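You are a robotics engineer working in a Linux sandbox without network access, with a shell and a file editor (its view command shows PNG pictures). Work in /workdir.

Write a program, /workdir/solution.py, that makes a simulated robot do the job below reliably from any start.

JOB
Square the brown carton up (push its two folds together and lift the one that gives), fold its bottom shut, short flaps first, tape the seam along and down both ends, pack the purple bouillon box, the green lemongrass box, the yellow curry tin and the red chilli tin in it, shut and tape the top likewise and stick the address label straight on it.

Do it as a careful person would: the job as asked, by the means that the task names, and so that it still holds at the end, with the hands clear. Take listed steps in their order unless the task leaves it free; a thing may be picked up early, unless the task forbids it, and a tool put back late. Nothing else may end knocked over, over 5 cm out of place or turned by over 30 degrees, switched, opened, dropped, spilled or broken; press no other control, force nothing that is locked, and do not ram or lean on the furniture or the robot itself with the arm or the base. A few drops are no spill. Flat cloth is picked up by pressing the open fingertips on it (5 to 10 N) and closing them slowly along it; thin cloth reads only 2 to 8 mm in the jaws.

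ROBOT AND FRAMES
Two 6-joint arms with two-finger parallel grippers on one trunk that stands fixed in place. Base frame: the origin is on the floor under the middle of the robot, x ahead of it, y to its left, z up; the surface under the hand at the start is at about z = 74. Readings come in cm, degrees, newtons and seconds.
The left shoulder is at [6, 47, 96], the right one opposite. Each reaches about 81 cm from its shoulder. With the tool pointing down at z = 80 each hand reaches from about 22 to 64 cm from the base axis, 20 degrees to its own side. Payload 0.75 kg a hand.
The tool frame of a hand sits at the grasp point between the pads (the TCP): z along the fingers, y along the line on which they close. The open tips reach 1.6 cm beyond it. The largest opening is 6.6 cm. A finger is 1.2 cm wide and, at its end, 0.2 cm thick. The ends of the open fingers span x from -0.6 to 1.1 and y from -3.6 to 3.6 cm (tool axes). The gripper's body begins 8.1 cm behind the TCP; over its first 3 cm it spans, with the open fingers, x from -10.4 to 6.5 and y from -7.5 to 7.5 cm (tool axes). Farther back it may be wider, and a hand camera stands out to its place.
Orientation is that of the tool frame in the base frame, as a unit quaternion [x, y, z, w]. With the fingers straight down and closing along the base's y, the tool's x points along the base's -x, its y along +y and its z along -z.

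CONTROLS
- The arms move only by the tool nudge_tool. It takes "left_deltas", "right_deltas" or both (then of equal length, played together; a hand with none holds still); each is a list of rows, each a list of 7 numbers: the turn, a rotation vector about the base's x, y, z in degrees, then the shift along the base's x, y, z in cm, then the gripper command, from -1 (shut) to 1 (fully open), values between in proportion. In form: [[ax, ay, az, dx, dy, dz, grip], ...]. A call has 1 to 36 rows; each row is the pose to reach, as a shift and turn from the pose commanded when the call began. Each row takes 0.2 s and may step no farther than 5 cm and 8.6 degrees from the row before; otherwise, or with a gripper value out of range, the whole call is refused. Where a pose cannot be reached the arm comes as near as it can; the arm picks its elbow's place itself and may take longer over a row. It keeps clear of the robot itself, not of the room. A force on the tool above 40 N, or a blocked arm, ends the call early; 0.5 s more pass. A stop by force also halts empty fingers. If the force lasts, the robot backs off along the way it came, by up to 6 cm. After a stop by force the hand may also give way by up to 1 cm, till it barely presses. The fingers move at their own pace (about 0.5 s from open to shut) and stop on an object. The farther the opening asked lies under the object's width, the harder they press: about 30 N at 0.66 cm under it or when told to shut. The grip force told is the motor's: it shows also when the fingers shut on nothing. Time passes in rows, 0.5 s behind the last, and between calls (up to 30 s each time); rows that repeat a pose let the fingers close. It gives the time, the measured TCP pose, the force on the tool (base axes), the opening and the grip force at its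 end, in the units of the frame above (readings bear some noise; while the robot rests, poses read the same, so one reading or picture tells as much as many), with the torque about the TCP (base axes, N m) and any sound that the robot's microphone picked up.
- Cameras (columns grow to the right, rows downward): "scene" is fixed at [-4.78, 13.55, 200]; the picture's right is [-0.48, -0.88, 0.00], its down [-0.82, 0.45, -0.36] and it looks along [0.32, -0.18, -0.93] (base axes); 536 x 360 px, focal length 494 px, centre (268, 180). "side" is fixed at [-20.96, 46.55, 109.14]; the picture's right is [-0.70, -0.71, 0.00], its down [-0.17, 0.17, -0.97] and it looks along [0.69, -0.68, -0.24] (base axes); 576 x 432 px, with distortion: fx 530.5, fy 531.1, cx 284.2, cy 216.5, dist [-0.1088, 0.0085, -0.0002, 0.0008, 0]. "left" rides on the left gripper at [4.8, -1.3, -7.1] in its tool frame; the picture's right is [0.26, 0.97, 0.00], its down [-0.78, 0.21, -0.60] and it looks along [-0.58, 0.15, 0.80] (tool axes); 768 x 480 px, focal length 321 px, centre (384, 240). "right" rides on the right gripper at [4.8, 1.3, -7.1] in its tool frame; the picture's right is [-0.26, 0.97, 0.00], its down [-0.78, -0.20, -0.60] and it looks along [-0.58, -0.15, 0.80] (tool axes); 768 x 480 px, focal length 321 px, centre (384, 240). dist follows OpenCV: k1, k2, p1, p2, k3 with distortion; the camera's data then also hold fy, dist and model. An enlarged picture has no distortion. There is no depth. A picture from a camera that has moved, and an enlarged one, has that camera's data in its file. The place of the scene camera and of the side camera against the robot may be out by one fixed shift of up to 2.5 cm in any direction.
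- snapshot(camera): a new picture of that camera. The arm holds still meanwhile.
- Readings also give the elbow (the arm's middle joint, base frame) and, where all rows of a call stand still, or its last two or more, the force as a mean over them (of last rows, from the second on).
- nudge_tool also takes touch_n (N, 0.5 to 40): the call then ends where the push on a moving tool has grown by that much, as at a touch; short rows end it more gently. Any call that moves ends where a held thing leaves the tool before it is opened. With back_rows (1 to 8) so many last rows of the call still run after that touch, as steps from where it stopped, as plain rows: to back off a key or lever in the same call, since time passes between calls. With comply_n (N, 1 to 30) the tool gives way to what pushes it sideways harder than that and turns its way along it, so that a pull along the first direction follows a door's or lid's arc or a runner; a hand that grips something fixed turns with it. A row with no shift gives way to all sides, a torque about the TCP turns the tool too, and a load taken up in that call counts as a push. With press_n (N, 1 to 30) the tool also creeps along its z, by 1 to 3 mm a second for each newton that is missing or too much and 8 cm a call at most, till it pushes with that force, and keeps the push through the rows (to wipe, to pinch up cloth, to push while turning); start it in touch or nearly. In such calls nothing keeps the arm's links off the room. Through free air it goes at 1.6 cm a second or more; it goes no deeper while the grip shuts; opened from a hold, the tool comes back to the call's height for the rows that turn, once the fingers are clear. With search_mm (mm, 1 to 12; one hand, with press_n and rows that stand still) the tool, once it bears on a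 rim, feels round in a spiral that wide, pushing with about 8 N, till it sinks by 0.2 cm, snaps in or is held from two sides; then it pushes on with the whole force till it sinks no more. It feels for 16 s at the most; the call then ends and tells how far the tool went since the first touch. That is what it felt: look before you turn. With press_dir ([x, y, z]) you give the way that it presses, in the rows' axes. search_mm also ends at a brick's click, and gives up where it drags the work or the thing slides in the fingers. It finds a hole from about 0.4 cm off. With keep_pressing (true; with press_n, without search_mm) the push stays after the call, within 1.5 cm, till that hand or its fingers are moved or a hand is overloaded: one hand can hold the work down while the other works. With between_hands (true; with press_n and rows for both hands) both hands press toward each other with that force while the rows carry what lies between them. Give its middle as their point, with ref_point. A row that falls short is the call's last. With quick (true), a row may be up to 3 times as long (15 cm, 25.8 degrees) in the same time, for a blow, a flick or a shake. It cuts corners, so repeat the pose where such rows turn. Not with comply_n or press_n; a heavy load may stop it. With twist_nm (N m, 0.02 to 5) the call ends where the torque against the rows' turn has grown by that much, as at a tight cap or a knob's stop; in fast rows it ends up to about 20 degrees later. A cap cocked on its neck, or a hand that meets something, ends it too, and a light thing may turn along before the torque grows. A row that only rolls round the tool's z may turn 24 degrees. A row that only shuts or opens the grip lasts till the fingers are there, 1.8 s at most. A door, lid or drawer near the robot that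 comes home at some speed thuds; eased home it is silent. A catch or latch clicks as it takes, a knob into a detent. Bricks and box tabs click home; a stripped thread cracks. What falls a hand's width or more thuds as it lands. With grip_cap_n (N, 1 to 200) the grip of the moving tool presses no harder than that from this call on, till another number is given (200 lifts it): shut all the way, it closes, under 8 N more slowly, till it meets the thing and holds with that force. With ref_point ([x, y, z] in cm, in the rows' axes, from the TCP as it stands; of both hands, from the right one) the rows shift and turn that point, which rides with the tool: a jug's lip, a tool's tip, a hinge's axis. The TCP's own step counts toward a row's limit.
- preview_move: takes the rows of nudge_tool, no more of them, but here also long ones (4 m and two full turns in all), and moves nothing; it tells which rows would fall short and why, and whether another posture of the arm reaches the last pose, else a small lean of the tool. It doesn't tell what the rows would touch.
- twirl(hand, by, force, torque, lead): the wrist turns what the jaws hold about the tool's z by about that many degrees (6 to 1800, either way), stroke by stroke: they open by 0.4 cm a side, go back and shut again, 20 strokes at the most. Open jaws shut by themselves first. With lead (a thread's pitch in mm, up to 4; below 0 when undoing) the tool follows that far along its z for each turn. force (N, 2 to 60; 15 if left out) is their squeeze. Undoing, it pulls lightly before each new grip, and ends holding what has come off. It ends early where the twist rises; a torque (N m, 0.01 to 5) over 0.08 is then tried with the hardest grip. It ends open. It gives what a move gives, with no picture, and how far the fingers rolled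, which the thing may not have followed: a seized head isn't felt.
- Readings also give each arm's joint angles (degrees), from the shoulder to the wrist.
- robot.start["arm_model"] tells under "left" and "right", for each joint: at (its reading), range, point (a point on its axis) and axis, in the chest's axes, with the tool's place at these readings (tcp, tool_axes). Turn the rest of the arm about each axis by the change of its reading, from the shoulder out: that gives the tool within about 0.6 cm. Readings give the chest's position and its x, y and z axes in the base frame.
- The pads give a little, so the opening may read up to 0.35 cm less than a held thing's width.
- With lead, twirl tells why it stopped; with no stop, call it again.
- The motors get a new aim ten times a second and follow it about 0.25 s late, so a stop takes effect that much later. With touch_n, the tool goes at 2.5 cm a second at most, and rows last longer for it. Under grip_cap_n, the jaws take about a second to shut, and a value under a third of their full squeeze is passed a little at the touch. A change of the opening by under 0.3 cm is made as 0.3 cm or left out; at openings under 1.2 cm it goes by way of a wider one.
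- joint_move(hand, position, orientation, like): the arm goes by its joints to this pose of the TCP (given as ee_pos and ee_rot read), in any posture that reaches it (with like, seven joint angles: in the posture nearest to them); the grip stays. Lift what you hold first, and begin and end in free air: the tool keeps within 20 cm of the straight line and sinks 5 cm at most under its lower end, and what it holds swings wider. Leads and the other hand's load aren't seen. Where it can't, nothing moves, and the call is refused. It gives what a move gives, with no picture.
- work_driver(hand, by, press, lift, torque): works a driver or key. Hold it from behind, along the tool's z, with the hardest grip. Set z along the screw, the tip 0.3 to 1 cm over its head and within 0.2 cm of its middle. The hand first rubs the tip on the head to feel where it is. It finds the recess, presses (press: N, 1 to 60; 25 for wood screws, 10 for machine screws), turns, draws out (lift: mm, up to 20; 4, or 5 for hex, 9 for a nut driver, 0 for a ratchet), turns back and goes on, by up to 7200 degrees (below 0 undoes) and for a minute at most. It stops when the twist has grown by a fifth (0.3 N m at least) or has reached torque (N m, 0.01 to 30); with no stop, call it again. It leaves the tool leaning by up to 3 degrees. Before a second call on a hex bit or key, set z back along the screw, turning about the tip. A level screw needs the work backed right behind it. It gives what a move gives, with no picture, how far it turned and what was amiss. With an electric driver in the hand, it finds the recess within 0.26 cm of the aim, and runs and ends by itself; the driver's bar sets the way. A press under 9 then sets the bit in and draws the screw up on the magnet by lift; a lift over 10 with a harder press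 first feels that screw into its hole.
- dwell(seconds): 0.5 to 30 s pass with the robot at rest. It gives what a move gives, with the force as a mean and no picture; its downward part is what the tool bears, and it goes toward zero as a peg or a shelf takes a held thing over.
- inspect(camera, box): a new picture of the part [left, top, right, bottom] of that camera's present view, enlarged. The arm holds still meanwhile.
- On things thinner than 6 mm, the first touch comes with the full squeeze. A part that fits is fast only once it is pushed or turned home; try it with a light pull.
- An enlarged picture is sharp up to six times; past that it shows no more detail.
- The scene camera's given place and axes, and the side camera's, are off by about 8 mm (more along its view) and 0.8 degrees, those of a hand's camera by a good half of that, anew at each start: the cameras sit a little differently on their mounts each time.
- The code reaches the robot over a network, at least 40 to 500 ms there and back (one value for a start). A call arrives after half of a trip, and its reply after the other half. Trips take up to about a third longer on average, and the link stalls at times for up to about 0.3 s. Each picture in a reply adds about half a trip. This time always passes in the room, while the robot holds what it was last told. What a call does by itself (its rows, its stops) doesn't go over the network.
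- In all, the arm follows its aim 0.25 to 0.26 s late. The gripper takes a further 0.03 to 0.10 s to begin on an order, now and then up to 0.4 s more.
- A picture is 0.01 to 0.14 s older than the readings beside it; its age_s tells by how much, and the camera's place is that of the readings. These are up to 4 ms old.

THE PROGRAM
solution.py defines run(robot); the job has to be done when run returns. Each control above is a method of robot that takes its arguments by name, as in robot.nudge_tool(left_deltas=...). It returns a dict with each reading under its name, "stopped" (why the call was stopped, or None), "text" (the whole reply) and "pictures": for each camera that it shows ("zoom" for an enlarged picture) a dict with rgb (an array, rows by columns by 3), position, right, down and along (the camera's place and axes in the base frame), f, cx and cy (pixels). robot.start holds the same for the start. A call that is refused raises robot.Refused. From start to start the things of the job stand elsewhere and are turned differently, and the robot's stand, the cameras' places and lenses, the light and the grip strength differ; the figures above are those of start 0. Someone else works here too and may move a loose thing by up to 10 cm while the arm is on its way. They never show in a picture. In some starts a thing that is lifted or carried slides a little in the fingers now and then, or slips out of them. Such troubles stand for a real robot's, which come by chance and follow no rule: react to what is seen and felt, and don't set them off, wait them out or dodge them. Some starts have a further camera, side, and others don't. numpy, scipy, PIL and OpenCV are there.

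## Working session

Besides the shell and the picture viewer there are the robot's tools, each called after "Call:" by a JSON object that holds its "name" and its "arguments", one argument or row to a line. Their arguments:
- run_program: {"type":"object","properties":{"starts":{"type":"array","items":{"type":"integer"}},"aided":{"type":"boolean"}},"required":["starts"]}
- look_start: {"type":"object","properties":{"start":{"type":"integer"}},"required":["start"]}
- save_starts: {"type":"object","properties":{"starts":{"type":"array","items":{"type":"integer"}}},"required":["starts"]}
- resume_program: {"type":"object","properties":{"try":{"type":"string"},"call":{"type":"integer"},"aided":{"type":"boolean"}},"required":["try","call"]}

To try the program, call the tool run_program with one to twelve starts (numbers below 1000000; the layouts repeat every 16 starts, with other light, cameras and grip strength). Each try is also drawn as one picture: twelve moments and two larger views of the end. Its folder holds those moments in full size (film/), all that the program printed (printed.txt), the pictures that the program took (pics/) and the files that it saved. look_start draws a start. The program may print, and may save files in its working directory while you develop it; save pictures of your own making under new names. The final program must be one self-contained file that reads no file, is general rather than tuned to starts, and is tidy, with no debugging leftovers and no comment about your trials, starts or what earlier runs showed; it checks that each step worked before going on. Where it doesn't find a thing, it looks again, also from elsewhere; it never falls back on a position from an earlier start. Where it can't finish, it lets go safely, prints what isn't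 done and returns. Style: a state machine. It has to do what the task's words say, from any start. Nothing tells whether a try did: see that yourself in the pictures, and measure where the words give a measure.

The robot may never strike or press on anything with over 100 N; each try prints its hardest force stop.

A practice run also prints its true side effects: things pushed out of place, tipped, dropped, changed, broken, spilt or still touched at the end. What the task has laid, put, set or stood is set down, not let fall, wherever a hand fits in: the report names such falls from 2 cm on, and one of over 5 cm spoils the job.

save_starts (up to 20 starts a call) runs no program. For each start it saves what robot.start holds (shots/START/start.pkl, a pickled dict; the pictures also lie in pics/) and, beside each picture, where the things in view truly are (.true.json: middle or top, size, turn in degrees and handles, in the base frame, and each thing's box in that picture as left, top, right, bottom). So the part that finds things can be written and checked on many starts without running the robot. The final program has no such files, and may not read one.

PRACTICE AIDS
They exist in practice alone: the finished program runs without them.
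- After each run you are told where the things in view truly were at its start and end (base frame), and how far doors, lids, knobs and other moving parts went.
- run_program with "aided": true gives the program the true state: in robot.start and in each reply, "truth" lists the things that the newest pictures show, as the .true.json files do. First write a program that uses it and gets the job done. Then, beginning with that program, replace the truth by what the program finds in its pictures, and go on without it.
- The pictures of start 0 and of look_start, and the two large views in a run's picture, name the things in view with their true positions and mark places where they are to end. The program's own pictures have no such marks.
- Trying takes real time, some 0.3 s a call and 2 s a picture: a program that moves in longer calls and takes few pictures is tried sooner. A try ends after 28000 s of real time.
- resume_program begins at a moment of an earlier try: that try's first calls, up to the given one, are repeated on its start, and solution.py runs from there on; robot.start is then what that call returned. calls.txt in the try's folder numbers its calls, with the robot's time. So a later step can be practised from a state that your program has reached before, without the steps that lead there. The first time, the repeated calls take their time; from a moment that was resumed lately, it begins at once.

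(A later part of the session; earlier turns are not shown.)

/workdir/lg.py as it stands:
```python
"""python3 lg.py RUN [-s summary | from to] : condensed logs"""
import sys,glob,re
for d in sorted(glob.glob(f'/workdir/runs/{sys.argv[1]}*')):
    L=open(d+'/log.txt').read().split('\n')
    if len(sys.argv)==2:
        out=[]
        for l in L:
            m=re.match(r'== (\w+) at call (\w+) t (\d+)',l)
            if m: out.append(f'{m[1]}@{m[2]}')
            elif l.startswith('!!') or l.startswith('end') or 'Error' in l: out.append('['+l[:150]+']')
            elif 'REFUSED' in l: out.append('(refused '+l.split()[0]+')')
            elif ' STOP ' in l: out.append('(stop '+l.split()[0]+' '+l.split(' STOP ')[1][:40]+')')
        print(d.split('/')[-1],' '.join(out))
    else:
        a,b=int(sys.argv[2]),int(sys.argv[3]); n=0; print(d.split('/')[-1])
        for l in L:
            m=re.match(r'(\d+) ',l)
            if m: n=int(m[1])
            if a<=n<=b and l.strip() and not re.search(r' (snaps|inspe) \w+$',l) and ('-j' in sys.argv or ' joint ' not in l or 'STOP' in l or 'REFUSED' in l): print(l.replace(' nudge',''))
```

```bash
cd /workdir && sed -n 284,446p src/p6_job.py
```

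```text
        """Slide the carton by its front flap to where both hands can work on it."""
        box, arm = self.box, self.right
        if norm(box.state[:2] - self.work[:2]) < 1.5 and abs(wrap(box.state[2] - self.work[2])) < 5.5:
            return
        pinch = self.pinch_flap(arm, FRONT, 3, (-30, -15, 0, 15, 30), self.work)
        start, K = box.pose, inv(box.pose) @ arm.goal
        arm.move([blend(start, on_table(*self.work), t) @ K for t in np.linspace(0, 1, 7)[1:]], cm=2, loaded=True)
        box.state[:3] = self.work
        arm.grip(3)
        arm.move(box.hinge(FRONT) @ pinch(box.flaps[FRONT], 12), loaded=True)
        self.see_box(arm)

    def short_flaps(self):
        """Fold each short flap right round to its wall, so that it stays level; the other hand steadies the carton."""
        left, right = self.hands.arms
        box = self.box
        self.see_box(unsure=range(4))
        self.centre_box()
        if box.flaps[RIGHT] < 8:
            pinch = self.pinch_flap(right, RIGHT, 0, (0,), angles=(50,))
            hinge = box.hinge(RIGHT)
            right.move([hinge @ pinch(a) for a in (17, 34, 50)], deg=6, hold=2, loaded=True)
            right.move([hinge @ pinch(a) for a in (35, 20)], hold=0, loaded=True)
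            right.grip(OPEN, hold=0)
            right.move(shifted(hinge @ pinch(10), Z * 4.5), loaded=True)
            box.flaps[RIGHT] = 20
            self.see_box(right, unsure=[RIGHT])
        self.hands.move({}, {left: OPEN, right: OPEN}, hold=0)
        ready = lambda camera, first, out: [fingertip(on_flap(first, r, 1.2, -1.5 * camera), camera, out) for r in (10.5, 5.6)]
        stop = lambda camera, off: fingertip(V(-1.5 * camera, -0.45 - off, -1.2), camera, 35)
        first = {k: np.clip(box.flaps[k] - 8, -10, 60) for k in (LEFT, RIGHT)}
        paths = {(right, RIGHT): lambda c: ready(c, first[RIGHT], 20) + [T for _, T, _ in tuck(c, first[RIGHT], 20)],
                 (left, LEFT): lambda c: [stop(c, 5), stop(c, 0)] + [T for _, T, _ in tuck(c, first[LEFT], 35)]}
        camera = {}
        for (arm, k), path in paths.items():
            placed = lambda c: [box.hinge(k) @ T for T in path(c)]
            camera[k] = arm.choose((1, -1), placed)
            arm.goto(placed(camera[k]))
        self.see_box(left, right)
        self.hands.move({left: [box.hinge(LEFT) @ stop(camera[LEFT], off) for off in (2, 0)],
                         right: box.hinge(RIGHT) @ ready(camera[RIGHT], first[RIGHT], 20)[1]}, cm=1.5)
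        way_back = {}
        for arm, k, out in ((right, RIGHT, 20), (left, LEFT, 35)):
            if arm is left:
                box.flaps[RIGHT] = 150
                self.see_box(left, needed=False)
                left.move([box.hinge(k) @ T for T in (stop(camera[k], 1.5), ready(camera[k], first[k], out)[1])], loaded=True)
            rows = [(a, box.hinge(k) @ T, width) for a, T, width in tuck(camera[k], first[k], out)]
            _, poses, widths = zip(*rows + rows[-1:] * 4)
            arm.play(poses, widths, loaded=True)
            rows = [row[1:] for row in rows[::-1] if row[0] >= 88]
            way_back[arm] = rows + [(shifted(rows[-1][0], Z * z), OPEN) for z in (2, 4, 6, 7)]
        self.hands.play({arm: [T for T, _ in rows] for arm, rows in way_back.items()},
                        {arm: [w for _, w in rows] for arm, rows in way_back.items()}, loaded=True)
        box.flaps[[LEFT, RIGHT]] = 87
        self.hands.move({left: shifted(left.goal, Z * 3 - 7 * box.hinge(LEFT)[:3, 1]), right: shifted(right.goal, Z * 2 - 5 * box.hinge(RIGHT)[:3, 1] - 2 * box.pose[:3, 1])})
        self.see_box(left, right, unsure=(LEFT, RIGHT))
        if box.flaps[[LEFT, RIGHT]].min() < 81:
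            raise Trouble('a short flap has sprung back')
        return 'long_flaps'

    def long_flaps(self):
        """The left hand holds the back flap while the right one shuts the front flap; then it shuts its own and holds both down."""
        left, right = self.hands.arms
        box = self.box

        def front(a, off=0.1):
            p = on_flap(a, np.interp(a, (50, 90), (5.5, 5.3)), off, 1.5) + give(a, 2.2)
            return box.hinge(FRONT) @ fingertip(p, -1, np.interp(a, (50, 90), (22, 28)))

        def back(p, roll, width):
            R = aim(tilt(-X, 45), X)
            return box.hinge(BACK) @ tip_pose(turn(X, -roll) @ R, p + 5 * X, -np.sign(R[1, 1]) * width / 2)
        pinch = lambda a: back(on_flap(a, 5.3, -BOARD / 2) + Y * max(a, 0) / 60, a, 0)
        push = [(V(0, y, z), roll, width) for y, z, roll, width in
                ((6.1, 2.3, 54, 0.9), (6.5, 2.0, 48, 1.5), (6.9, 1.7, 42, 2.1), (7.1, 1.3, 36, 2.7), (7.1, 0.9, 30, 3.3), (7.1, 0.4, 24, 3.9),
                 (7.0, -0.1, 18, 4.5), (6.8, -0.7, 12, 4.5), (6.5, -1.3, 6, 4.5), (6.1, -2.0, 0, 4.5), (5.6, -2.6, 0, 4.5), (5.3, -3, 0, 4.5))]
        self.centre_box()
        self.hands.move({}, {left: 5, right: OPEN}, hold=0)
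        a, b = min(box.flaps[FRONT], 45), min(box.flaps[BACK], 45)
        right.goto([front(a, 4), front(a), front(45), front(90)])
        left.goto([pinch(b) @ pose(p=-6.5 * Z), pinch(b), pinch(60), back(*push[-1])])
        self.see_box(left, right)
        a, b = min(box.flaps[FRONT], 45), min(box.flaps[BACK], 45)
        self.hands.move({left: pinch(b), right: front(a, 1.5)}, cm=1.5)
        left.grip(0)
        if left.width < 0.06:
            raise Trouble('missed the back flap')
        left.move(pinch(min(b, 2)), loaded=True)
        right.move([front(x) for x in np.r_[np.arange(a, 88, 15), 90, 96]], cm=0.8, loaded=True)
        box.flaps[[FRONT, BACK]] = 90, 0
        self.see_box(left, needed=False)
        self.hands.move({left: [pinch(x) for x in (15, 30, 45, 60)], right: front(96)}, deg=6, loaded=True)
        push += push[-1:] * 3
        left.play([back(*row) for row in push], [width for *_, width in push], loaded=True)
        right.shift(Z * 10 - 3 * box.pose[:3, 1], loaded=True)
        box.flaps[:] = 90
        self.note(box)
        self.park(right)
        self.see_box(left, unsure=(FRONT, BACK))
        if box.flaps[[FRONT, BACK]].min() < 80:
            raise Trouble('a long flap is not shut')
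        self.done = 5 if box.upright else 2
        return 'fetch_gun'

    # Taping

    def gun_lift(self, home):
        """From the grip on the lying gun's handle: up, half round so that the camera is below, and tilted out."""
        arm, box = self.right, self.box
        grip, R = home[:3, 3], home[:3, :3]
        radial = unit((grip - arm.shoulder) * (1, 1, 0))
        above, aside = arm.shoulder + radial * 38 + Z * 21, at(box.pose, (21, -3, box.top + 22))
        path = [pose(R, grip + (above - grip) * (1 - cosd(a), 1 - cosd(a), sind(a))) for a in (20, 40, 60, 90)]
        total = (box.state[2] - 90 - bearing(R[:, 0])) % 360 - 360 * (np.cross(radial, R[:, 0])[2] < 0)
        path += [pose(turn(Z, total * k / 4) @ R, above + (aside - above) * k / 8) for k in range(1, 5)]
        return path + [pose(box.pose[:3, :3] @ aim(tilt(Y, 55), -Y), aside)]

    def fetch_gun(self):
        """Lift the gun by its handle, so that it hangs nose down, and measure how it hangs."""
        arm, gun = self.right, self.gun
        self.locate([gun], [arm])
        grip = lambda twist: gun.pose @ pose(aim(-Z, heading(twist)), HANDLE + Z * (GUN_LEVEL + 0.1))
        path = lambda twist: [shifted(grip(twist), Z * 9), grip(twist)] + self.gun_lift(grip(twist))
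        twist = max(range(-16, 17, 2), key=lambda twist: min(arm.plan(path(twist))[0], 4) - abs(twist) / 10)
        arm.grip(OPEN, hold=0)
        arm.goto(path(twist))
        self.sight(gun, arm)
        arm.move(grip(twist), cm=1.5)
        arm.grip(0, grip_cap_n=200)
        if not 1.4 < arm.width < 3:
            raise Trouble('missed the gun\'s handle')
        self.gun_home, self.put_back = grip(twist), self.lay_gun
        self.gun_grip = pose(aim(V(1, 0, -1), X), HANDLE - Z * 0.4)
        arm.move(self.gun_lift(self.gun_home), deg=8, loaded=True, carrying=True)
        del self.hands.obstacles[gun.name]
        for wide in (True, False):
            arm.move(self.with_gun(18, 2.5, -5), cm=2.5, deg=4, hold=3, loaded=True, carrying=True)
            self.see_gun(wide)
        self.sag = arm.lag[2]
        return 'tape'

    def with_gun(self, x, z, lean, push=0.0):
        """Tool pose that sets the roller at x and z and has it push along the seam; arm, wrist and pads give under that."""
        T = gun_pose(x, z, lean) @ self.gun_grip
        moment = push * (T[2, 3] - z) + 1.6 * (x - T[0, 3])
        return self.box.pose @ pose(turn(Y, -0.06 * moment) @ T[:3, :3], T[:3, 3] + V(0.39 * push, 0.14 * abs(push), self.box.top))

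    def see_gun(self, wide):
        """Fit the gun's pose in the hand; it swivels about the line between the pads."""
        tool, G = self.right.pose, inv(self.gun_grip)
        views = [self.eyes.hand(self.left), self.eyes.scene(at(tool @ G, GUN_TAPE), 8)]
        model = lambda x: at(tool @ nudged(x, np.zeros(3)) @ G, GUN_TAPE)
        start = likeliest(views, 'tape', model, [V(0, 0, 0, 0, a, 0) for a in (sorted(range(-24, 25, 2), key=abs) if wide else [0])])
        fit = Fit(views, 'tape', model, start, (0.6, 0.3, 0.6, 1.5, 3, 1.5), 16)
        if fit.share < 0.25 or fit.count < 30:
            raise Trouble('cannot see how the gun hangs')
        self.gun_grip = inv(nudged(fit.x, np.zeros(3)) @ G)
        self.right.held = at(inv(self.gun_grip), GUN_TAPE.reshape(-1, 3)[::3])

    def roll(self, *waypoints, borne=False, cm=0.6, deg=3):
        """Move the roller through places given as for with_gun; unless the carton bears it, note the arm's sag."""
        self.right.move([shifted(self.with_gun(*w), Z * self.sag) for w in waypoints], cm=cm, deg=deg, loaded=True, carrying=True)
```

```bash
cd /workdir && cat src/p5_bench.py src/p4_things.py
```

```text
# ----------------------------------------------------------------- the bench

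class Bench:
    """What is known of the table: finds the things and moves the goods about."""

    def __init__(self, robot):
        self.hands = Hands(robot)
        self.eyes = Eyes(self.hands)
        self.left, self.right = self.hands.arms
        self.goods, self.flat, self.gun, self.label = new_things()
        self.packed, self.box = [], None
        self.edge, self.work = None, None
        self.put_back = None

    @property
    def loose(self):
        return [good for good in self.goods if good not in self.packed]

    def note(self, thing):
        self.hands.obstacles[thing.name] = thing.blocks()

    def park(self, *arms):
        for arm in arms:
            if np.abs(arm.reading - PARKED).max() > 5:
                arm.travel(PARKED + arm.offset)

    def peek(self, arm, target, sides):
        """A hand camera's picture of a point, from one of the offsets in sides."""
        poses = [arm.look_pose(target + side, target, heading(a) + Z / 5) for side in sides for a in range(0, 360, 30)]
        poses = [T for T in poses if self.hands.allows(arm, [T], room=3)]
        if not poses:
            raise Trouble('no place to look from')
        arm.goto([arm.choose(poses, lambda T: [T])])
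        return self.eyes.hand(arm)

    def views(self, region, arms):
        """Pictures of a region: from the scene camera, again with the free arms out of its way, then from their cameras."""
        yield self.eyes.scene()
        self.park(*arms)
        yield self.eyes.scene()
        x0, x1, y0, y1 = region
        for y in np.interp((0.5, 0.2, 0.8), (0, 1), (y0, y1)):
            target = V((x0 + x1) / 2, y, TABLE)
            arm = min(arms, key=lambda arm: norm(arm.shoulder - target))
            yield self.peek(arm, target, [unit((arm.shoulder - target) * (1, 1, 0)) * d + Z * 38 for d in (10, 18, 26)])
            self.park(arm)

    def confirm(self, thing, view, place):
        """Measure a thing that a picture suggests at a place."""
        if place is None:
            return False
        close = view if view.arm else self.eyes.scene(at(thing.posed(place), thing.solids))
        if thing.fit([close], place, 1.0):
            self.note(thing)
            return True
        return False

    def locate(self, things, arms):
        missing = list(things)
        for view in self.views(np.array([t.region for t in things]).mean(0), arms):
            missing = [t for t in missing if not self.confirm(t, view, t.seek(view))]
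            if not missing:
                return
        raise Trouble('did not find the ' + ' and the '.join(t.name for t in missing))

    def sight(self, thing, arm):
        """A last look with the hand that is about to take a thing."""
        expected, views = thing.place, [self.eyes.hand(arm)]
        if not (thing.fit(views, expected, 0.6, 10) or thing.fit(views + [self.eyes.scene(thing.points)], expected, 0.6, 10)):
            raise Trouble(f'the {thing.name} is not where it was')
        self.note(thing)

    def see_box(self, *arms, unsure=(), needed=True):
        """Fit the carton to the scene camera's picture and to those of the given hands."""
        views = [self.eyes.scene(self.box.points)] + [self.eyes.hand(arm) for arm in arms]
        found = self.box.fit(views) or needed and self.box.fit([self.eyes.scene()] + views, wide=True)
        if needed and not found:
            raise Trouble('the carton does not look as it should')
        self.note(self.box)
        return found

    # Moving the goods

    def grasps(self, good, arm, place, kinds, blocks=None):
        """The grasps (tool poses in the thing's frame) by which an arm can take a good at a place."""
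        for lean, off in kinds:
            for side in good.sides(20):
                K = good.grasp(side, lean, off)
                if self.can_hold(good, arm, on_table(*place) @ K, blocks):
                    yield K

    def can_hold(self, good, arm, T, blocks=None):
        return self.hands.allows(arm, [shifted(T, Z * 6), T], blocks or self.hands.blocks([good.name]), good.width + 1.7)

    def packing_grasps(self, good, place, blocks=None):
        return self.grasps(good, self.right, place, [(30, 0), (18, 0)] if good.round else [(8, 0.7), (0, 2), (14, 0)], blocks)

    def moving_grasps(self, good, arm, place, blocks=None):
        kinds = [(15, 0), (30, 0), (-15, 0), (-28, 0)] if good.round else [(0, 0), (15, 0), (0, 2), (28, 1), (-15, 0)]
        return self.grasps(good, arm, place, kinds, blocks)

    def packable(self, good, place, blocks=None):
        return next(self.packing_grasps(good, place, blocks), None) is not None

    def later_blocks(self):
        """What will stand on the table, apart from the goods, while the carton is packed."""
        box = Box(self.work + Y, 90, True)
        box.flaps[[FRONT, BACK]] = -28
        return box.blocks() + self.gun.blocks() + self.label.blocks()

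    def gettable(self, good, place):
        blocks = self.later_blocks()
        return self.packable(good, place, blocks) or next(self.moving_grasps(good, self.left, place, blocks), None) is not None

    def free_places(self, good, keep_clear):
        """Places on the table with room for a good, the nearest first."""
        blocks, places = self.hands.blocks([good.name]), []
        for x in np.arange(self.edge + 2.5, 60, 1.5):
            for y in np.arange(-30, 22, 1.5):
                for yaw in [0] if good.round else range(0, 180, 15):
                    hull = at(on_table(x, y, yaw), good.hull[good.hull[:, 2] == 0] + Z)
                    if hull[:, 0].min() > self.edge - 0.5 and hull[:, 0].max() < 62 and hull[:, 1].max() < 22:
                        room = min(distance(blocks, hull).min(), distance(keep_clear, hull).min() + 1.2)
                        if room > 1.5:
                            places.append((norm(good.place[:2] - (x, y)) - 2.5 * min(room, 4), x, y, yaw))
        return [V(*place[1:]) for place in sorted(places)]

    def plan_move(self, good, keep_clear, suits):
        """Arm, grasp and goal for moving a good to a place that suits, or None."""
        grasps = [(arm, K) for arm in self.hands.arms for K in self.moving_grasps(good, arm, good.place)]
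        for place in self.free_places(good, keep_clear) if grasps else ():
            if suits(place):
                for arm, K in grasps:
                    for yaw in good.sides(40):
                        if self.can_hold(good, arm, on_table(*place + (0, 0, yaw)) @ K):
                            return arm, K, place + (0, 0, yaw)
        return None

    def take(self, good, arm, K):
        other = self.left if arm is self.right else self.right
        self.park(other)
        arm.grip(min(OPEN, good.width + 1.7), hold=0)
        arm.goto([shifted(good.pose @ K, Z * 6), good.pose @ K])
        arm.move(shifted(good.pose @ K, Z * 4.5))
        self.sight(good, arm)
        T = good.pose @ K
        arm.move(shifted(T, Z * 2.8))
        arm.settle(shifted(T, Z * 2.8), 1)
        arm.shift(-Z * 2.8, cm=1.0, loaded=True)
        arm.grip(0, hold=3, grip_cap_n=22 if good.round else 12)
        if abs(arm.width - good.width) > 0.8:
            raise Trouble(f'missed the {good.name}')
        K = inv(good.pose) @ arm.pose
        arm.held, origin = at(inv(K), good.hull), good.place
        self.put_back = lambda: self.set_down(good, arm, K, origin)
        del self.hands.obstacles[good.name]
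        arm.shift(Z * 6, cm=2, carrying=True)

    def check_grip(self, good, arm):
        if abs(arm.width - good.width) > 0.8:
            self.put_back = None
            raise Trouble(f'lost the {good.name}')

    def release(self, good, arm):
        self.put_back, arm.held = None, np.zeros((0, 3))
        arm.grip(min(OPEN, good.width + 1.0), grip_cap_n=200)

    def set_down(self, good, arm, K, place):
        self.check_grip(good, arm)
        T = on_table(*place) @ K
        arm.goto([shifted(T, Z * 6), T])
        self.check_grip(good, arm)
        arm.move([shifted(T, Z * 1.5), shifted(T, Z * 0.7), T], cm=1.5, loaded=True, carrying=True)
        self.release(good, arm)
        good.place = place
        self.note(good)
        arm.shift(Z * 7, loaded=True)

    def move_good(self, good, arm, K, place):
        self.take(good, arm, K)
        self.set_down(good, arm, K, place)
        self.park(arm)

    def move_aside(self, good, keep_clear):
        """Take a good out of the way, to a place from which it can be packed later."""
        later = self.later_blocks() + self.hands.blocks([good.name, 'carton'])
        plan = good is self.loose[0] and self.plan_move(good, keep_clear, lambda place: self.packable(good, place, later))
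        plan = plan or self.plan_move(good, keep_clear, lambda place: self.gettable(good, place))
        if plan:
            self.move_good(good, *plan)
        return bool(plan)

    def bring_in_reach(self, good):
        """Move a good to where the right hand can take it, after moving one that blocks this."""
        keep_clear, suits = self.box.blocks(), lambda place: self.packable(good, place)
        plan = self.plan_move(good, keep_clear, suits)
        if plan:
            return self.move_good(good, *plan)
        for other in self.loose[1:]:
            del self.hands.obstacles[other.name]
            plan = self.plan_move(good, keep_clear, suits)
            self.note(other)
            wanted = plan and [block(on_table(*place), (-7.5, 7.5), (-6, 6), (0, 5)) for place in (plan[2], good.place)]
            if plan and self.move_aside(other, keep_clear + wanted):
                return None
        raise Trouble(f'no way to get at the {good.name}')


# -------------------------------------------------------------------- things

BOARD, FLAP = 0.35, 7.55
FRONT, RIGHT, BACK, LEFT = range(4)
CUBE = grid((0, 1), (0, 1), (0, 1))
ROLLER, HANDLE = V(14.15, -5.05, 0), V(-5.6, -1.8, 0)
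GUN_LEVEL = 2.9


def carton_solids(square, upper, lower):
    """Walls and flaps in the front wall's frame: x along it, y from the upper flaps to the lower ones, z inward.
    square is the angle between the walls; a flap's angle is 0 when open and 90 when shut."""
    across, corner, out = V(cosd(square), 0, sind(square)), V(-11, 0, BOARD / 2), []
    for k, (d, length) in enumerate(((X, 22), (across, 15), (-X, 22), (-across, 15))):
        outward, half = V(d[2], 0, -d[0]), (5.1, 4.72)[k % 2]
        out.append(corner - Y * half + CUBE @ np.array([d * length, Y * 2 * half, outward * BOARD]))
        for end, a in ((-Y, upper[k]), (Y, lower[k])):
            along, face = end * cosd(a) - outward * sind(a), outward * cosd(a) + end * sind(a)
            hinge = corner + end * half + (outward - face) * BOARD / 2 + d * BOARD
            out.append(hinge + CUBE @ np.array([d * (length - 2 * BOARD), along * FLAP, face * BOARD]))
        corner = corner + d * length
    return np.array(out)


def alike(*solids):
    """The solids with equally many corners."""
    return np.array([np.resize(S, (max(map(len, solids)), 3)) for S in solids])


FLAT_CARTON = carton_solids(2, [0] * 4, [0] * 4) + Z * BOARD / 2
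GUN_RED = alike(drum(3.7, 0.9, 3.7, (2.4, 2.6)), grid((-15.3, -2.4), (-2.85, -0.75), (-1.5, 1.5)))
GUN_TAPE = alike(drum(3.7, 0.9, 5.42, (-2.4, 2.4)), drum(*ROLLER[:2], 1.25, (-2.4, 2.4)))


class Thing:
    """Something rigid that lies on the table. place is its x, y and yaw, once it has been seen.
    extents are the blocks that it takes up; region and yaws tell where it is sought."""

    def __init__(self, name, colour, solids, extents, region, yaws, around=None):
        self.name, self.colour, self.solids, self.extents = name, colour, solids, extents
        self.region, self.yaws, self.around, self.place, self.level = region, yaws, around, None, 0.0

    def posed(self, place):
        return shifted(on_table(*place), Z * self.level)

    @property
    def pose(self):
        return self.posed(self.place)

    @property
    def points(self):
        return at(self.pose, self.solids).reshape(-1, 3)

    def blocks(self, place=None):
        return [block(self.posed(self.place if place is None else place), *extent) for extent in self.extents]

    def fit(self, views, place, spread=0.8, reach=12):
        """Refine a place; tells whether the thing is there."""
        spread = spread, spread, 5 * spread if len(self.yaws) > 1 else 1e-3
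        fit = Fit(views, self.colour, lambda x: at(self.posed(x), self.solids), place, spread, reach)
        found = fit.share > 0.55 and fit.count > 14 and np.trace(fit.cov[:2, :2]) < 0.06
        if found:
            self.place = fit.x
        return found

    def seek(self, view, region=None):
        """The likeliest place in a picture, or None."""
        top = TABLE + self.level + self.solids[0][:, 2].max() - 0.3
        score, *place = search(view, self.colour, self.solids, top, region or self.region, self.yaws, self.around)
        return V(*place) if score > 0.3 else None


class Good(Thing):
    """One of the things to pack; row is its side of the carton."""

    def __init__(self, name, colour, size, row):
        length, self.width, self.height = size
        self.row, self.round, r = row, length == self.width, self.width / 2
        extent = (-length / 2, length / 2), (-r, r), (0, self.height)
        if self.round:
            solids = alike(drum(0, 0, r - 0.3, (self.height - 0.05, self.height)), drum(0, 0, r - 0.12, (0, self.height - 0.9)))
            self.hull = drum(0, 0, r, extent[2])
        else:
            solids, self.hull = alike(grid(*extent)), grid(*extent, 4)
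        super().__init__(name, colour, solids, [extent + (r * self.round,)], (18, 68, -34, 36), [0] if self.round else range(0, 180, 6))

    def grasp(self, side, lean, off=0.0):
        """Tool pose in the thing's frame; the hand leans toward the given side, where its camera is."""
        return pose(turn(Z, side)) @ tip_pose(aim(tilt(-X, lean), X), V(off, 0, self.height - 2.5))

    def sides(self, step):
        return range(0, 360, step if self.round else 180)


def new_things():
    """The goods in the order of packing, the flat carton, the tape gun and the label on its feeder."""
    goods = [Good('purple bouillon box', 'purple', (9.8, 5.0, 3.2), 1), Good('green lemongrass box', 'green', (11.0, 4.4, 3.4), -1),
             Good('yellow curry tin', 'yellow', (5.2, 5.2, 3.8), 1), Good('red chilli tin', 'red', (4.6, 4.6, 3.6), -1)]
    flat = Thing('carton', 'card', FLAT_CARTON, [((-11.4, 26.4), (-12.7, 12.7), (0, 1.4))], (22, 62, -36, 10), range(-150, -28, 4))
    gun = Thing('tape gun', 'red', GUN_RED + Z * GUN_LEVEL,
                [((-15.4, -2), (-3, -0.6), (0, 4.6)), ((-1.8, 9.2), (-4.6, 6.4), (0, 6), 5.5), ((-3, 15.4), (-6.3, -1), (0, 5.5))],
                (26, 72, -68, -20), range(-80, 81, 4))
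    paper, feeder = ((-5.7, 5.7), (-3.8, 3.8), (7.48, 7.52)), ((-3.4, 8.5), (-6, 6), (0, 7.5))
    label = Thing('address label', 'paper', alike(grid(*paper)), [paper, feeder], (42, 70, -4, 32), range(-50, 51, 4), [grid(*feeder)])
    return goods, flat, gun, label


class Box:
    """The erected carton, which stands on its open flaps or, once upright, on its taped bottom.
    state holds its x, y and yaw, the angle between its walls and the angles of its upper and lower flaps.
    Its frame lies on the table under its middle, with x along the seam to the right and y to the back."""

    def __init__(self, place, square, upright):
        self.name, self.upright, self.level = 'carton', upright, 5.25 if upright else 12.6
        self.state = np.r_[place, square, [0] * 4, [90 * upright] * 4].astype(float)
        self.top = self.level + 5.1 + BOARD

    @property
    def pose(self):
        return on_table(*self.state[:3])

    @property
    def flaps(self):
        return self.state[4:8]

    def solids(self, state):
        T = on_table(*state[:3]) @ pose(np.column_stack([X, -Z, Y]), Z * self.level - 7.5 * heading(state[3]) - Y * BOARD / 2)
        return at(T, carton_solids(state[3], state[4:8], state[8:]))

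    @property
    def points(self):
        return self.solids(self.state).reshape(-1, 3)

    def blocks(self):
        """The space within the walls, up to the highest flap, and the upper flaps."""
        x = 11 + BOARD + 7.5 * abs(cosd(self.state[3]))
        return [block(self.pose, (-x, x), (-7.5 - BOARD, 7.5 + BOARD), (0, self.points[:, 2].max() - TABLE))] + self.shell()[1::2]

    def shell(self):
        """The walls and the upper flaps as obstacles."""
        out = []
        for k, half in enumerate((11, 7.5, 11, 7.5)):
            out += [block(self.hinge(k), (-half, half), (-BOARD, 0), (-10, 0)),
                    block(self.hinge(k) @ pose(turn(X, -self.flaps[k])), (-half, half), (-BOARD, 0), (0, FLAP))]
        return out

    def hinge(self, k):
        """Frame in the middle of an upper flap's crease: y inward, z up."""
        across = heading(self.state[3])
        middle, inward = ((-7.5 * across, Y), (11 * X, np.cross(Z, across)), (7.5 * across, -Y), (-11 * X, np.cross(across, Z)))[k]
        return self.pose @ pose(np.column_stack([np.cross(inward, Z), inward, Z]), middle + Z * (self.level + (5.1, 4.72)[k % 2]))

    def fit(self, views, wide=False):
        """Refine the state by the carton's silhouette; wide looks far around."""
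        state = self.state.copy()
        vary = lambda i, values: likeliest(views, 'card', self.solids, [state + np.eye(12)[i] * (x - state[i]) for x in values])
        for span in (12, 6, 3) if wide else ():
            for i, scale in ((0, 1), (1, 1), (2, 5), (0, 1), (1, 1), (2, 5)):
                state = vary(i, state[i] + scale * np.linspace(-span, span, 13))
        fit = Fit(views, 'card', self.solids, state, [1, 1, 4, 2.5] + [6] * 4 + [0.5 if self.upright else 5] * 4, 24, 3.0)
        found = fit.share > 0.7 and fit.count > 50
        if found:
            self.state = fit.x
        return found


def on_flap(a, r, off=0.0, x=0.0):
    """In a hinge's frame: the point r from the crease and off above the outer face of a flap at the angle a."""
    return V(x, r * sind(a) - (BOARD + off) * cosd(a), r * cosd(a) + (BOARD + off) * sind(a))


def flap_pinch(a, camera, lean=0.0, r=5.3, x=0.0):
    """Tool pose round a flap, with the camera toward x (1) or -x (-1) and the hand leaning that way."""
    return tip_pose(turn(X, -a) @ aim(tilt(-camera * X, lean), camera * X), on_flap(a, r, -BOARD / 2, x))


def fingertip(p, camera, out, lean=0.0, width=OPEN):
    """Tool pose with the inner fingertip at p, the hand tilted out over the wall."""
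    R = aim(tilt(Y, out) * cosd(lean) - camera * X * sind(lean), camera * X)
    return tip_pose(R, p, np.sign(R[1, 1]) * (width / 2 + 0.1))


def give(a, most):
    """How far arm and carton yield while a flap is pushed through the angle a."""
    return Y * most * np.clip(a / 25, 0, 1) * max(0, cosd(a)) * (1 + a / 150)


def tuck(camera, first, out):
    """Rows of angle, tool pose and opening that push a short flap round and squeeze it to its wall."""
    rows = []
    for a in np.r_[np.arange(first, 90, 7.5), np.linspace(90, 161, 10)]:
        p = on_flap(a, np.interp(a, (90, 161), (5.6, 4.7)), 0.1, -1.5 * camera) + give(a, 1.0)
        t = np.interp(a, (0, 80, 161), (out, 22, 17))
        width = OPEN if a < 100 else min(OPEN, (p[1] + 0.3) / cosd(t))
        rows.append((a, fingertip(p, camera, t, np.interp(a, (50, 100), (0, 12)), width), width))
    return rows


def gun_pose(x, z, lean):
    """The hanging gun in the frame of the carton's top: its roller at x and z, its handle leaning to the left."""
    along = tilt(X, lean)
    R = np.column_stack([along, np.cross(-Y, along), -Y])
    return pose(R, V(x, 0, z) - R @ ROLLER)
```

```bash
cd /workdir && cat src/p3_vision.py; cat build.py; cat tl.sh; ls tmp/*.py
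```

```text
# -------------------------------------------------------------------- vision

# Colours in the plane of log(R/G) and log(G/B): direction, spread and full strength.
HUES = dict(card=(58, 20, 0.38), tape=(62, 12, 0.8), yellow=(80, 11, 0.9), green=(125, 25, 0.45),
            red=(8, 20, 0.8), purple=(-64, 28, 0.35))


def table_white(rgb):
    """The colour of the grey table top: the commonest bright tone that is nearly neutral."""
    p = cv2.blur(rgb, (3, 3))[::3, ::3].reshape(-1, 3) + 1.0
    p = p[p.mean(1) >= np.median(p.mean(1))]
    chroma, middle, white = np.log(p[:, :2] / p[:, 1:]), np.zeros(2), np.median(p, 0)
    for radius in (0.35, 0.2, 0.1, 0.06):
        near = np.linalg.norm(chroma - middle, axis=1) < radius
        if near.sum() > 20:
            middle, white = np.median(chroma[near], 0), np.median(p[near], 0)
    return white


def sample(image, uv):
    flat = uv.astype(np.float32).reshape(len(uv), -1, 2)
    return cv2.remap(image, flat[..., 0], flat[..., 1], cv2.INTER_LINEAR).reshape(uv.shape[:-1])


class View:
    """A picture and its camera; colours are taken relative to the table."""

    def __init__(self, picture, white):
        self.rgb, self.f, self.centre = picture['rgb'], picture['f'], V(picture['cx'], picture['cy']) - 0.5
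        self.camera = pose(np.column_stack([picture[k] for k in ('right', 'down', 'along')]), picture['position'])
        self.size = V(*self.rgb.shape[1::-1])
        p = (cv2.GaussianBlur(self.rgb.astype(np.float32), (0, 0), 0.7) / white + 0.03).astype(np.float32)
        a, b = np.log(p[..., 0] / p[..., 1]), np.log(p[..., 1] / p[..., 2])
        self.light, self.hue, self.chroma = p.mean(2), np.degrees(np.arctan2(b, a)), np.hypot(a, b)
        self.dark = self.shade(0.45)

    def shade(self, level):
        return ((self.light < level) & (self.chroma < 0.15) | (self.light < 0.09)).astype(np.float32)

    def hidden(self, colour):
        """Where the dark robot may hide a colour; small things have deep shadows that must not count."""
        return self.dark * 0 if colour == 'paper' else self.dark if colour == 'card' else self.shade(0.22)

    def tint(self, colour):
        """How strongly each pixel shows a colour, from 0 to 1."""
        if colour == 'paper':
            return np.clip((self.light - 0.45) / 0.7, 0, 1) * (self.chroma < 0.2)
        hue, spread, full = HUES[colour]
        strength = np.clip(self.chroma / full * 2 - 1.2, 0, 0.8) / 0.8 if colour == 'tape' else np.clip(self.chroma / full, 0, 1)
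        tint = strength * np.clip(2 - np.abs(wrap(self.hue - hue)) / spread, 0, 1)
        return cv2.morphologyEx(tint, cv2.MORPH_CLOSE, np.ones((5, 5), np.uint8)) if colour in ('purple', 'green') else tint

    def local(self, points):
        return at(inv(self.camera), points)

    def flat(self, points):
        return self.centre + self.f * points[..., :2] / np.maximum(points[..., 2:], 1e-3)

    def pixel(self, points):
        return self.flat(self.local(points))

    def shows(self, points):
        """Which points lie in the picture with no dark part of the robot on them."""
        uv = self.pixel(points)
        return ((uv > 2) & (uv < self.size - 3)).all(-1) & (sample(self.dark, uv) < 0.3)

    def outlines(self, solids):
        """Per convex solid (camera frame): its outline's pixels, and its corners as blends of the solid's."""
        out = {}
        for k, P in enumerate(solids):
            front, eye = P[:, 2] > 0.5, np.eye(len(P))
            W = [eye[i] for i in np.flatnonzero(front)]
            W += [eye[i] + (eye[j] - eye[i]) * (P[i, 2] - 0.5) / (P[i, 2] - P[j, 2])
                  for i in np.flatnonzero(front) for j in np.flatnonzero(~front)]
            if len(W) > 2:
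                uv = self.flat(np.array(W) @ P)
                order = cv2.convexHull(uv.astype(np.float32), returnPoints=False)[:, 0]
                out[k] = uv[order], np.array(W)[order]
        return out

    def rim(self, solids):
        """Points on the solids' common silhouette: solid, blend of its corners, pixel, outward normal, pixels per mm."""
        cover, rows = np.zeros(self.light.shape, np.uint8), []
        for k, (uv, W) in self.outlines(solids).items():
            cv2.fillConvexPoly(cover, np.round(uv * 8).astype(np.int32), 1, cv2.LINE_8, 3)
            depth = W @ solids[k][:, 2]
            for i in range(len(uv)):
                a, d = uv[i - 1], uv[i] - uv[i - 1] + 1e-9
                ends = np.sort([(4 - a) / d, (self.size - 5 - a) / d], axis=0)
                lo, hi = max(0, *ends[0]), min(1, *ends[1])
                n = int(norm(d) * (hi - lo) / max(3, 0.4 * self.f / max(depth[i - 1], depth[i], 12)) + 0.5)
                if n > 0:
                    t = (lo + (hi - lo) * (np.arange(n) + 0.5) / n)[:, None]
                    near = (1 - t) / depth[i - 1] + t / depth[i]
                    s = t / depth[i] / near
                    rows.append((np.full(n, k), W[i - 1] * (1 - s) + W[i] * s, a + t * d,
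                                 np.tile(unit([d[1], -d[0]]), (n, 1)), 0.1 * self.f * near[:, 0]))
        if not rows:
            return None
        which, W, uv, normal, scale = map(np.concatenate, zip(*rows))
        across = np.maximum(scale, 1)[:, None, None] * normal[:, None] * V(2, 4.5, -2.5)[:, None]
        inside = sample(cover.astype(np.float32), uv[:, None] + across)
        keep = (inside[:, :2].max(1) < 0.3) & (inside[:, 2] > 0.5) & (scale < 8)
        return [x[keep] for x in (which, W, uv, normal, scale)] if keep.any() else None


def find_edges(tint, dark, uv, step, reach):
    """After how many steps outward the colour ends, whether it does so against a free background,
    and whether the starting point is hidden."""
    w, rows = max(3, reach // 5), np.arange(len(uv))
    line = uv[:, None] + step[:, None] * np.arange(-reach - w - 1, reach + w + 2)[:, None]
    dark = sample(dark, line)
    colour, shade = (np.cumsum(np.pad(x, ((0, 0), (1, 0))), axis=1) for x in (sample(tint, line), dark))
    drop = (2 * colour[:, w:-w] - colour[:, :-2 * w] - colour[:, 2 * w:]) / w
    blocked = shade[:, 2 * w:] - shade[:, w:-w] > 0.4 * w
    offset = np.arange(drop.shape[1]) - reach - 1.5
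    i = np.argmax((drop * ~blocked * np.exp(-0.5 * (offset / reach) ** 2))[:, 1:-1], axis=1) + 1
    a, b, c = drop[rows, i - 1], drop[rows, i], drop[rows, i + 1]
    good = (b > 0.33) & (b >= a) & (b >= c) & ~blocked[rows, i] & (dark[rows, i + 2 * w] < 0.5)
    return offset[i] + 0.5 * (a - c) / np.minimum(a - 2 * b + c, -1e-3), good, dark[:, reach + w - 2:reach + w + 6].max(1) > 0.5


class Fit:
    """Fits the silhouette of model(x), a list of convex solids, to a colour in some views.

    spread holds the prior deviations, or the covariance, of x; reach is how far the rim is sought, in mm.
    share is the part of the visible rim that was found, count the number of its points."""

    def __init__(self, views, colour, model, start, spread, reach, tolerance=2.5):
        start, spread = np.array(start, float), np.asarray(spread, float)
        self.x, self.cov = start.copy(), spread if spread.ndim == 2 else np.diag(spread ** 2)
        self.share, self.count, prior = 0.0, 0, np.linalg.inv(self.cov)
        images = [(view, view.tint(colour), view.hidden(colour)) for view in views]
        reaches = [reach] + [int(max(5, reach * 0.62 ** k)) for k in range(int(np.log(max(reach, 5) / 5) / 0.478) + 3)]
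        for reach in reaches:
            variants = [np.array(model(self.x + d)) for d in np.vstack([0 * start, 0.01 * np.eye(len(start))])]
            parts = [p for p in (self.measure(*image, variants, reach) for image in images) if p]
            if not parts:
                self.share, self.count = 0.0, 0
                return
            J, found, good, hidden = map(np.concatenate, zip(*parts))
            step = np.zeros(len(start))
            for scale in (1.0, 0.6, 0.4, 0.3):
                weight = good / (1 + ((found - J @ step) / (scale * reach)) ** 2) ** 2 / max(2.0, reach / 3) ** 2
                self.cov = np.linalg.inv(J.T * weight @ J + prior)
                step = self.cov @ (J.T * weight @ found + prior @ (start - self.x))
            self.x += step
            hit = good & (np.abs(found - J @ step) < tolerance)
            self.count, self.share = int(hit.sum()), hit.sum() / max(1, (hit | ~hidden).sum())

    @staticmethod
    def measure(view, tint, dark, variants, reach):
        """Per rim point: its motion with each parameter and its distance to the edge (mm), and find_edges' flags."""
        rim = view.rim(view.local(variants[0]))
        if rim is None:
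            return None
        which, W, uv, normal, scale = rim
        stride = np.maximum(scale, 0.9)
        found, good, hidden = find_edges(tint, dark, uv, normal * stride[:, None], reach)
        across = np.array([np.sum(view.pixel(np.einsum('nk,nkj->nj', W, S[which])) * normal, 1) for S in variants])
        return ((across[1:] - across[0]) / 0.01 / scale).T, found * stride / scale, good, hidden


def search(view, colour, solids, level, region, yaws, around=None):
    """Slide the solids' footprint over a level; gives its best contrast, x, y and yaw in the region (x0, x1, y0, y1)."""
    k = 3.0
    r = int(k * (max(np.linalg.norm(S[:, :2], axis=1).max() for S in list(solids) + (around or [])) + 2))
    xs, ys = (np.arange(lo * k - r, hi * k + r) / k for lo, hi in (region[:2], region[2:]))
    image = sample(view.tint(colour), view.pixel(np.stack(np.meshgrid(xs, ys, [level]), -1)[:, :, 0]))

    def footprint(shapes, yaw):
        mask = np.zeros((2 * r + 1, 2 * r + 1), np.uint8)
        for S in shapes:
            cv2.fillConvexPoly(mask, cv2.convexHull(np.round((S @ turn(Z, yaw).T)[:, :2] * k + r).astype(np.int32)), 1)
        return mask

    best = []
    for yaw in yaws:
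        inside = footprint(solids, yaw)
        ring = (footprint(around, yaw) if around else cv2.dilate(inside, cv2.getStructuringElement(cv2.MORPH_ELLIPSE, (11, 11)))) & (1 - inside)
        score = cv2.matchTemplate(image, (inside / inside.sum() - ring / ring.sum()).astype(np.float32), cv2.TM_CCORR)
        row, column = np.unravel_index(score.argmax(), score.shape)
        best.append((float(score.max()), xs[column + r], ys[row + r], yaw))
    return max(best)


def likeliest(views, colour, model, options):
    """The option whose silhouette covers the most of a colour and the least of anything else."""
    images = [((view.tint(colour) - 0.45) * (1 - view.hidden(colour)))[::2, ::2] for view in views]

    def score(x):
        solids, total = model(x), 0.0
        for view, evidence in zip(views, images):
            cover = np.zeros(evidence.shape, np.uint8)
            for uv, _ in view.outlines(view.local(solids)).values():
                cv2.fillConvexPoly(cover, np.round(uv * 4).astype(np.int32), 1, cv2.LINE_8, 3)
            total += float(np.sum(evidence * cover))
        return total
    return max(options, key=score)


def coverage(view, points, aside):
    """The share of the points that are browner or glossier than the card on both sides; None if too few are visible."""
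    seen = points[view.shows(points) & view.shows(points + aside) & view.shows(points - aside)]
    if len(seen) < 0.7 * len(points):
        return None
    more = lambda image: np.minimum(*[sample(image, view.pixel(seen)) - sample(image, view.pixel(seen + d)) for d in (aside, -aside)])
    return float(np.mean((more(view.chroma) > 0.08) | (more(np.log(view.light)) > 0.2)))


class Eyes:
    """The cameras. errors holds what calibration finds: the scene camera's shift and turn, then for each arm
    its joint offsets and its camera's shift and turn on the mount, then the flat carton's x, y and yaw."""

    def __init__(self, hands):
        self.hands, pictures = hands, hands.robot.start['pictures']
        self.white = {name: table_white(pictures[name]['rgb']) for name in ('scene', 'left', 'right')}
        self.forget()
        self.overview = self.view(pictures['scene'])

    def forget(self):
        self.errors = np.zeros(33)
        self.doubt = np.diag(np.r_[[1.8] * 3, [0.6] * 3, ([2.0] * 6 + [0.3, 0.3, 0.5] + [0.4] * 3) * 2, 5, 5, 5] ** 2)

    def true_camera(self, view, errors):
        if view.arm is None:
            return nudged(errors, view.given[:3, 3]) @ view.given
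        own = errors[6:18] if view.arm.side == 'left' else errors[18:30]
        return view.arm.correction(view.reading, own[:6]) @ view.given @ nudged(own[6:], np.zeros(3))

    def view(self, picture, arm=None):
        view = View(picture, self.white[arm.side if arm else 'scene'])
        view.given, view.arm, view.reading = view.camera, arm, arm and arm.reading
        view.camera = self.true_camera(view, self.errors)
        return view

    def hand(self, arm):
        return self.view(self.hands.call('snapshot', camera=arm.side)['pictures'][arm.side], arm)

    def scene(self, points=None, border=5.0):
        """The scene camera's picture, enlarged on the points if there are any."""
        if points is None:
            return self.view(self.hands.call('snapshot', camera='scene')['pictures']['scene'])
        whole, points = self.overview, np.reshape(points, (-1, 3))
        uv, pad = whole.pixel(points), border * whole.f / whole.local(points)[:, 2].min()
        half = whole.size * np.clip(((np.ptp(uv, axis=0) / 2 + pad) / whole.size).max(), 1 / 12, 0.5)
        middle = np.clip((uv.min(0) + uv.max(0)) / 2, half, whole.size - half)
        box = [int(round(c)) for c in np.r_[middle - half, middle + half]]
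        return self.view(self.hands.call('inspect', camera='scene', box=box)['pictures']['zoom'])

    def calibrate(self, view, solids):
        """Refine the errors from one more picture of the flat carton; tells whether it fitted."""
        def model(x):
            camera = nudged(x[33:], view.camera[:3, 3]) @ self.true_camera(view, x)
            return at(view.camera @ inv(camera) @ on_table(*x[30:33]), solids)
        view.camera = self.true_camera(view, self.errors)
        doubt = np.diag(np.r_[np.zeros(33), [0.08] * 3, [0.15] * 3] ** 2)
        doubt[:33, :33] = self.doubt
        unsure = view.arm is None or np.trace(self.doubt[6:12, 6:12] if view.arm.side == 'left' else self.doubt[18:24, 18:24]) > 12
        fit = Fit([view], 'card', model, np.r_[self.errors, np.zeros(6)], doubt, 70 if unsure else 25)
        if fit.share < 0.7 or fit.count < 60:
            return False
        self.errors, self.doubt = fit.x[:33], fit.cov[:33, :33]
        self.overview.camera = self.true_camera(self.overview, self.errors)
        for arm, offset in zip(self.hands.arms, (self.errors[6:12], self.errors[18:24])):
            arm.offset = offset
            arm.goal = arm.pose
        return True
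"""python3 build.py [final | key=value ...]"""
import sys,glob,re
src=''.join(open(f).read() for f in sorted(glob.glob('/workdir/src/p*.py')))
if sys.argv[1:]!=['final']:
    DEV={}
    for a in sys.argv[1:]:
        k,v=a.split('=',1)
        try: DEV[k]=eval(v) if k!='fix' else v
        except (NameError,SyntaxError): DEV[k]=v
    job=src[src.index('class Job(Bench)'):]
    states=sorted(n for n in set(re.findall(r"'(\w+)'",job)) if f'    def {n}(self):' in job)
    extra=open(f'/workdir/tmp/{DEV["x"]}.py').read()+'\nJob.experiment=experiment\n' if 'x' in DEV else ''
    if extra: states.append('experiment'); DEV['then']='experiment'
    src+='\n'+extra+f'\n\nDEV = {DEV!r}\nDEV_STATES = {states!r}\n'+open('/workdir/devhook.py').read()
    print(DEV,len(states),'states')
compile(src,'solution.py','exec'); open('/workdir/solution.py','w').write(src)
import runpy,os; os.chdir('/workdir/tmp'); runpy.run_path('/workdir/solution.py')
#!/bin/bash
# compact log of a run with probes
python3 lg.py $1 ${2:-0} ${3:-9999} | sed 's/truth front.*mid/mid/; s/roll:[0-9]*<//; s/] [a-z0-9 ]* gun\[/] gun[/' | awk '/^      mid/{printf " %s", $0; next}{printf "\n%s", $0}' | tr -s ' ' | cut -c1-${4:-215}; echo
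tmp/an1.py
tmp/d.py
tmp/e1.py
tmp/steps_pin.py
tmp/t.py
tmp/t1.py
tmp/t10.py
tmp/t11.py
tmp/t12.py
tmp/t13.py
tmp/t2.py
tmp/t3.py
tmp/t4.py
tmp/t5.py
tmp/t6.py
tmp/t7.py
tmp/t8.py
tmp/t9.py
tmp/x1.py
```

```bash
cd /workdir && cat src/p1_geometry.py | grep -v '^$' | head -130; sed -n 275,285p src/p6_job.py; cat dev_tail.py 2>/dev/null | head -5; ls
```

```text
"""Erects a carton, tapes its bottom, packs it, tapes its top and labels it.
Lengths are in cm and angles in degrees; a pose is a 4 x 4 matrix in the base frame.
The job is a state machine (class Job). It first calibrates both arms and the scene
camera against the flat carton and then works from models fitted to the pictures.
"""
import cv2
import numpy as np
from scipy.spatial.transform import Rotation
X, Y, Z = np.eye(3)
TABLE = 74.0
TIP = 1.6
OPEN = 6.6
class Trouble(Exception):
    """A step did not work."""
# ------------------------------------------------------------------ geometry
def V(*values):
    return np.array(values, float)
def norm(v):
    return float(np.linalg.norm(v))
def unit(v):
    return np.asarray(v, float) / max(norm(v), 1e-9)
def sind(a):
    return np.sin(np.radians(a))
def cosd(a):
    return np.cos(np.radians(a))
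def wrap(a):
    return (a + 180) % 360 - 180
def heading(a):
    return V(cosd(a), sind(a), 0)
def bearing(v):
    return float(np.degrees(np.arctan2(v[1], v[0])))
def tilt(toward, a):
    """Straight down, swung by a toward a level direction."""
    return unit(toward) * sind(a) - Z * cosd(a)
def turn(axis, a):
    x, y, z = unit(axis)
    K = np.array([[0, -z, y], [z, 0, -x], [-y, x, 0]])
    return np.eye(3) + sind(a) * K + (1 - cosd(a)) * K @ K
def spin(v):
    return turn(v, norm(v))
def rotvec(R):
    return np.degrees(Rotation.from_matrix(R).as_rotvec())
def aim(z, x):
    """Axes with this z, and with x as near as can be to the given one."""
    z = unit(z)
    y = unit(np.cross(z, x))
    return np.column_stack([np.cross(y, z), y, z])
def pose(R=np.eye(3), p=(0, 0, 0)):
    T = np.eye(4)
    T[:3, :3], T[:3, 3] = R, p
    return T
def on_table(x, y, yaw):
    return pose(turn(Z, yaw), (x, y, TABLE))
def place_of(T):
    return V(T[0, 3], T[1, 3], bearing(T[:3, 0]))
def tip_pose(R, p, side=0.0):
    """Tool pose that puts the fingertip at tool y = side on the point p."""
    return pose(R, p - R @ V(0, side, TIP))
def nudged(x, pivot):
    """The motion by the shift x[:3] and the rotation vector x[3:6] about a pivot."""
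    R = spin(x[3:6])
    return pose(R, pivot + x[:3] - R @ pivot)
def inv(T):
    return pose(T[:3, :3].T, -T[:3, :3].T @ T[:3, 3])
def at(T, p):
    return np.asarray(p, float) @ T[:3, :3].T + T[:3, 3]
def shifted(T, d):
    return pose(T[:3, :3], T[:3, 3] + d)
def blend(A, B, t):
    return pose(spin(rotvec(B[:3, :3] @ A[:3, :3].T) * t) @ A[:3, :3], A[:3, 3] * (1 - t) + B[:3, 3] * t)
def gap(A, B):
    """Distance and angle between two poses."""
    cosine = (np.trace(B[:3, :3] @ A[:3, :3].T) - 1) / 2
    return V(norm(A[:3, 3] - B[:3, 3]), np.degrees(np.arccos(np.clip(cosine, -1, 1))))
def steps_between(A, B, cm, deg):
    return max(1, int(np.ceil(max(gap(A, B) / (cm, deg)) - 1e-6)))
def dense(poses, cm=3.0, deg=8.0):
    out = poses[:1]
    for A, B in zip(poses, poses[1:]):
        n = steps_between(A, B, cm, deg)
        out += [blend(A, B, (k + 1) / n) for k in range(n)]
    return out
def grid(x, y, z, n=2):
    """Points that fill a box; with n = 2 its corners."""
    return np.stack(np.meshgrid(*[np.linspace(*r, n) for r in (x, y, z)]), -1).reshape(-1, 3)
def drum(x, y, radius, z):
    """Corners of an upright cylinder."""
    return np.array([heading(a) * radius + (x, y, h) for a in range(0, 360, 20) for h in z])
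def block(T, x, y, z, rounding=0.0):
    """An obstacle: the ranges x, y and z in the frame T, its upright edges rounded."""
    ranges = np.array([x, y, z], float)
    return inv(T @ pose(p=ranges.mean(1))), np.diff(ranges)[:, 0] / 2 - (rounding, rounding, 0), rounding
def distance(blocks, points):
    """Signed distance of each point from the nearest block."""
    signed = lambda a, b: np.hypot(np.maximum(a, 0), np.maximum(b, 0)) + np.minimum(np.maximum(a, b), 0)
    out = np.full(len(points), 99.0)
    for T, half, rounding in blocks:
        x, y, z = (np.abs(at(T, points)) - half).T
        out = np.minimum(out, signed(signed(x, y) - rounding, z))
    return out
        arm.goto(path(how))
        self.see_box(arm)
        arm.move(self.box.hinge(k) @ flap_pinch(self.box.flaps[k], *how, 5.3, x), cm=1.5)
        arm.grip(0)
        if arm.width < 0.06:
            raise Trouble('missed the flap')
        return lambda a, r=5.3: flap_pinch(a, *how, r, x)

    def centre_box(self):
        """Slide the carton by its front flap to where both hands can work on it."""
        box, arm = self.box, self.right
__pycache__
base.py
build.py
devhook.py
dry.py
ed.py
eyes.py
flip.py
layout.py
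lg.py
lib.py
mont.py
pics
pnp.py
runs
shots
solution.py
src
start0
steps.py
tl.sh
tmp
```

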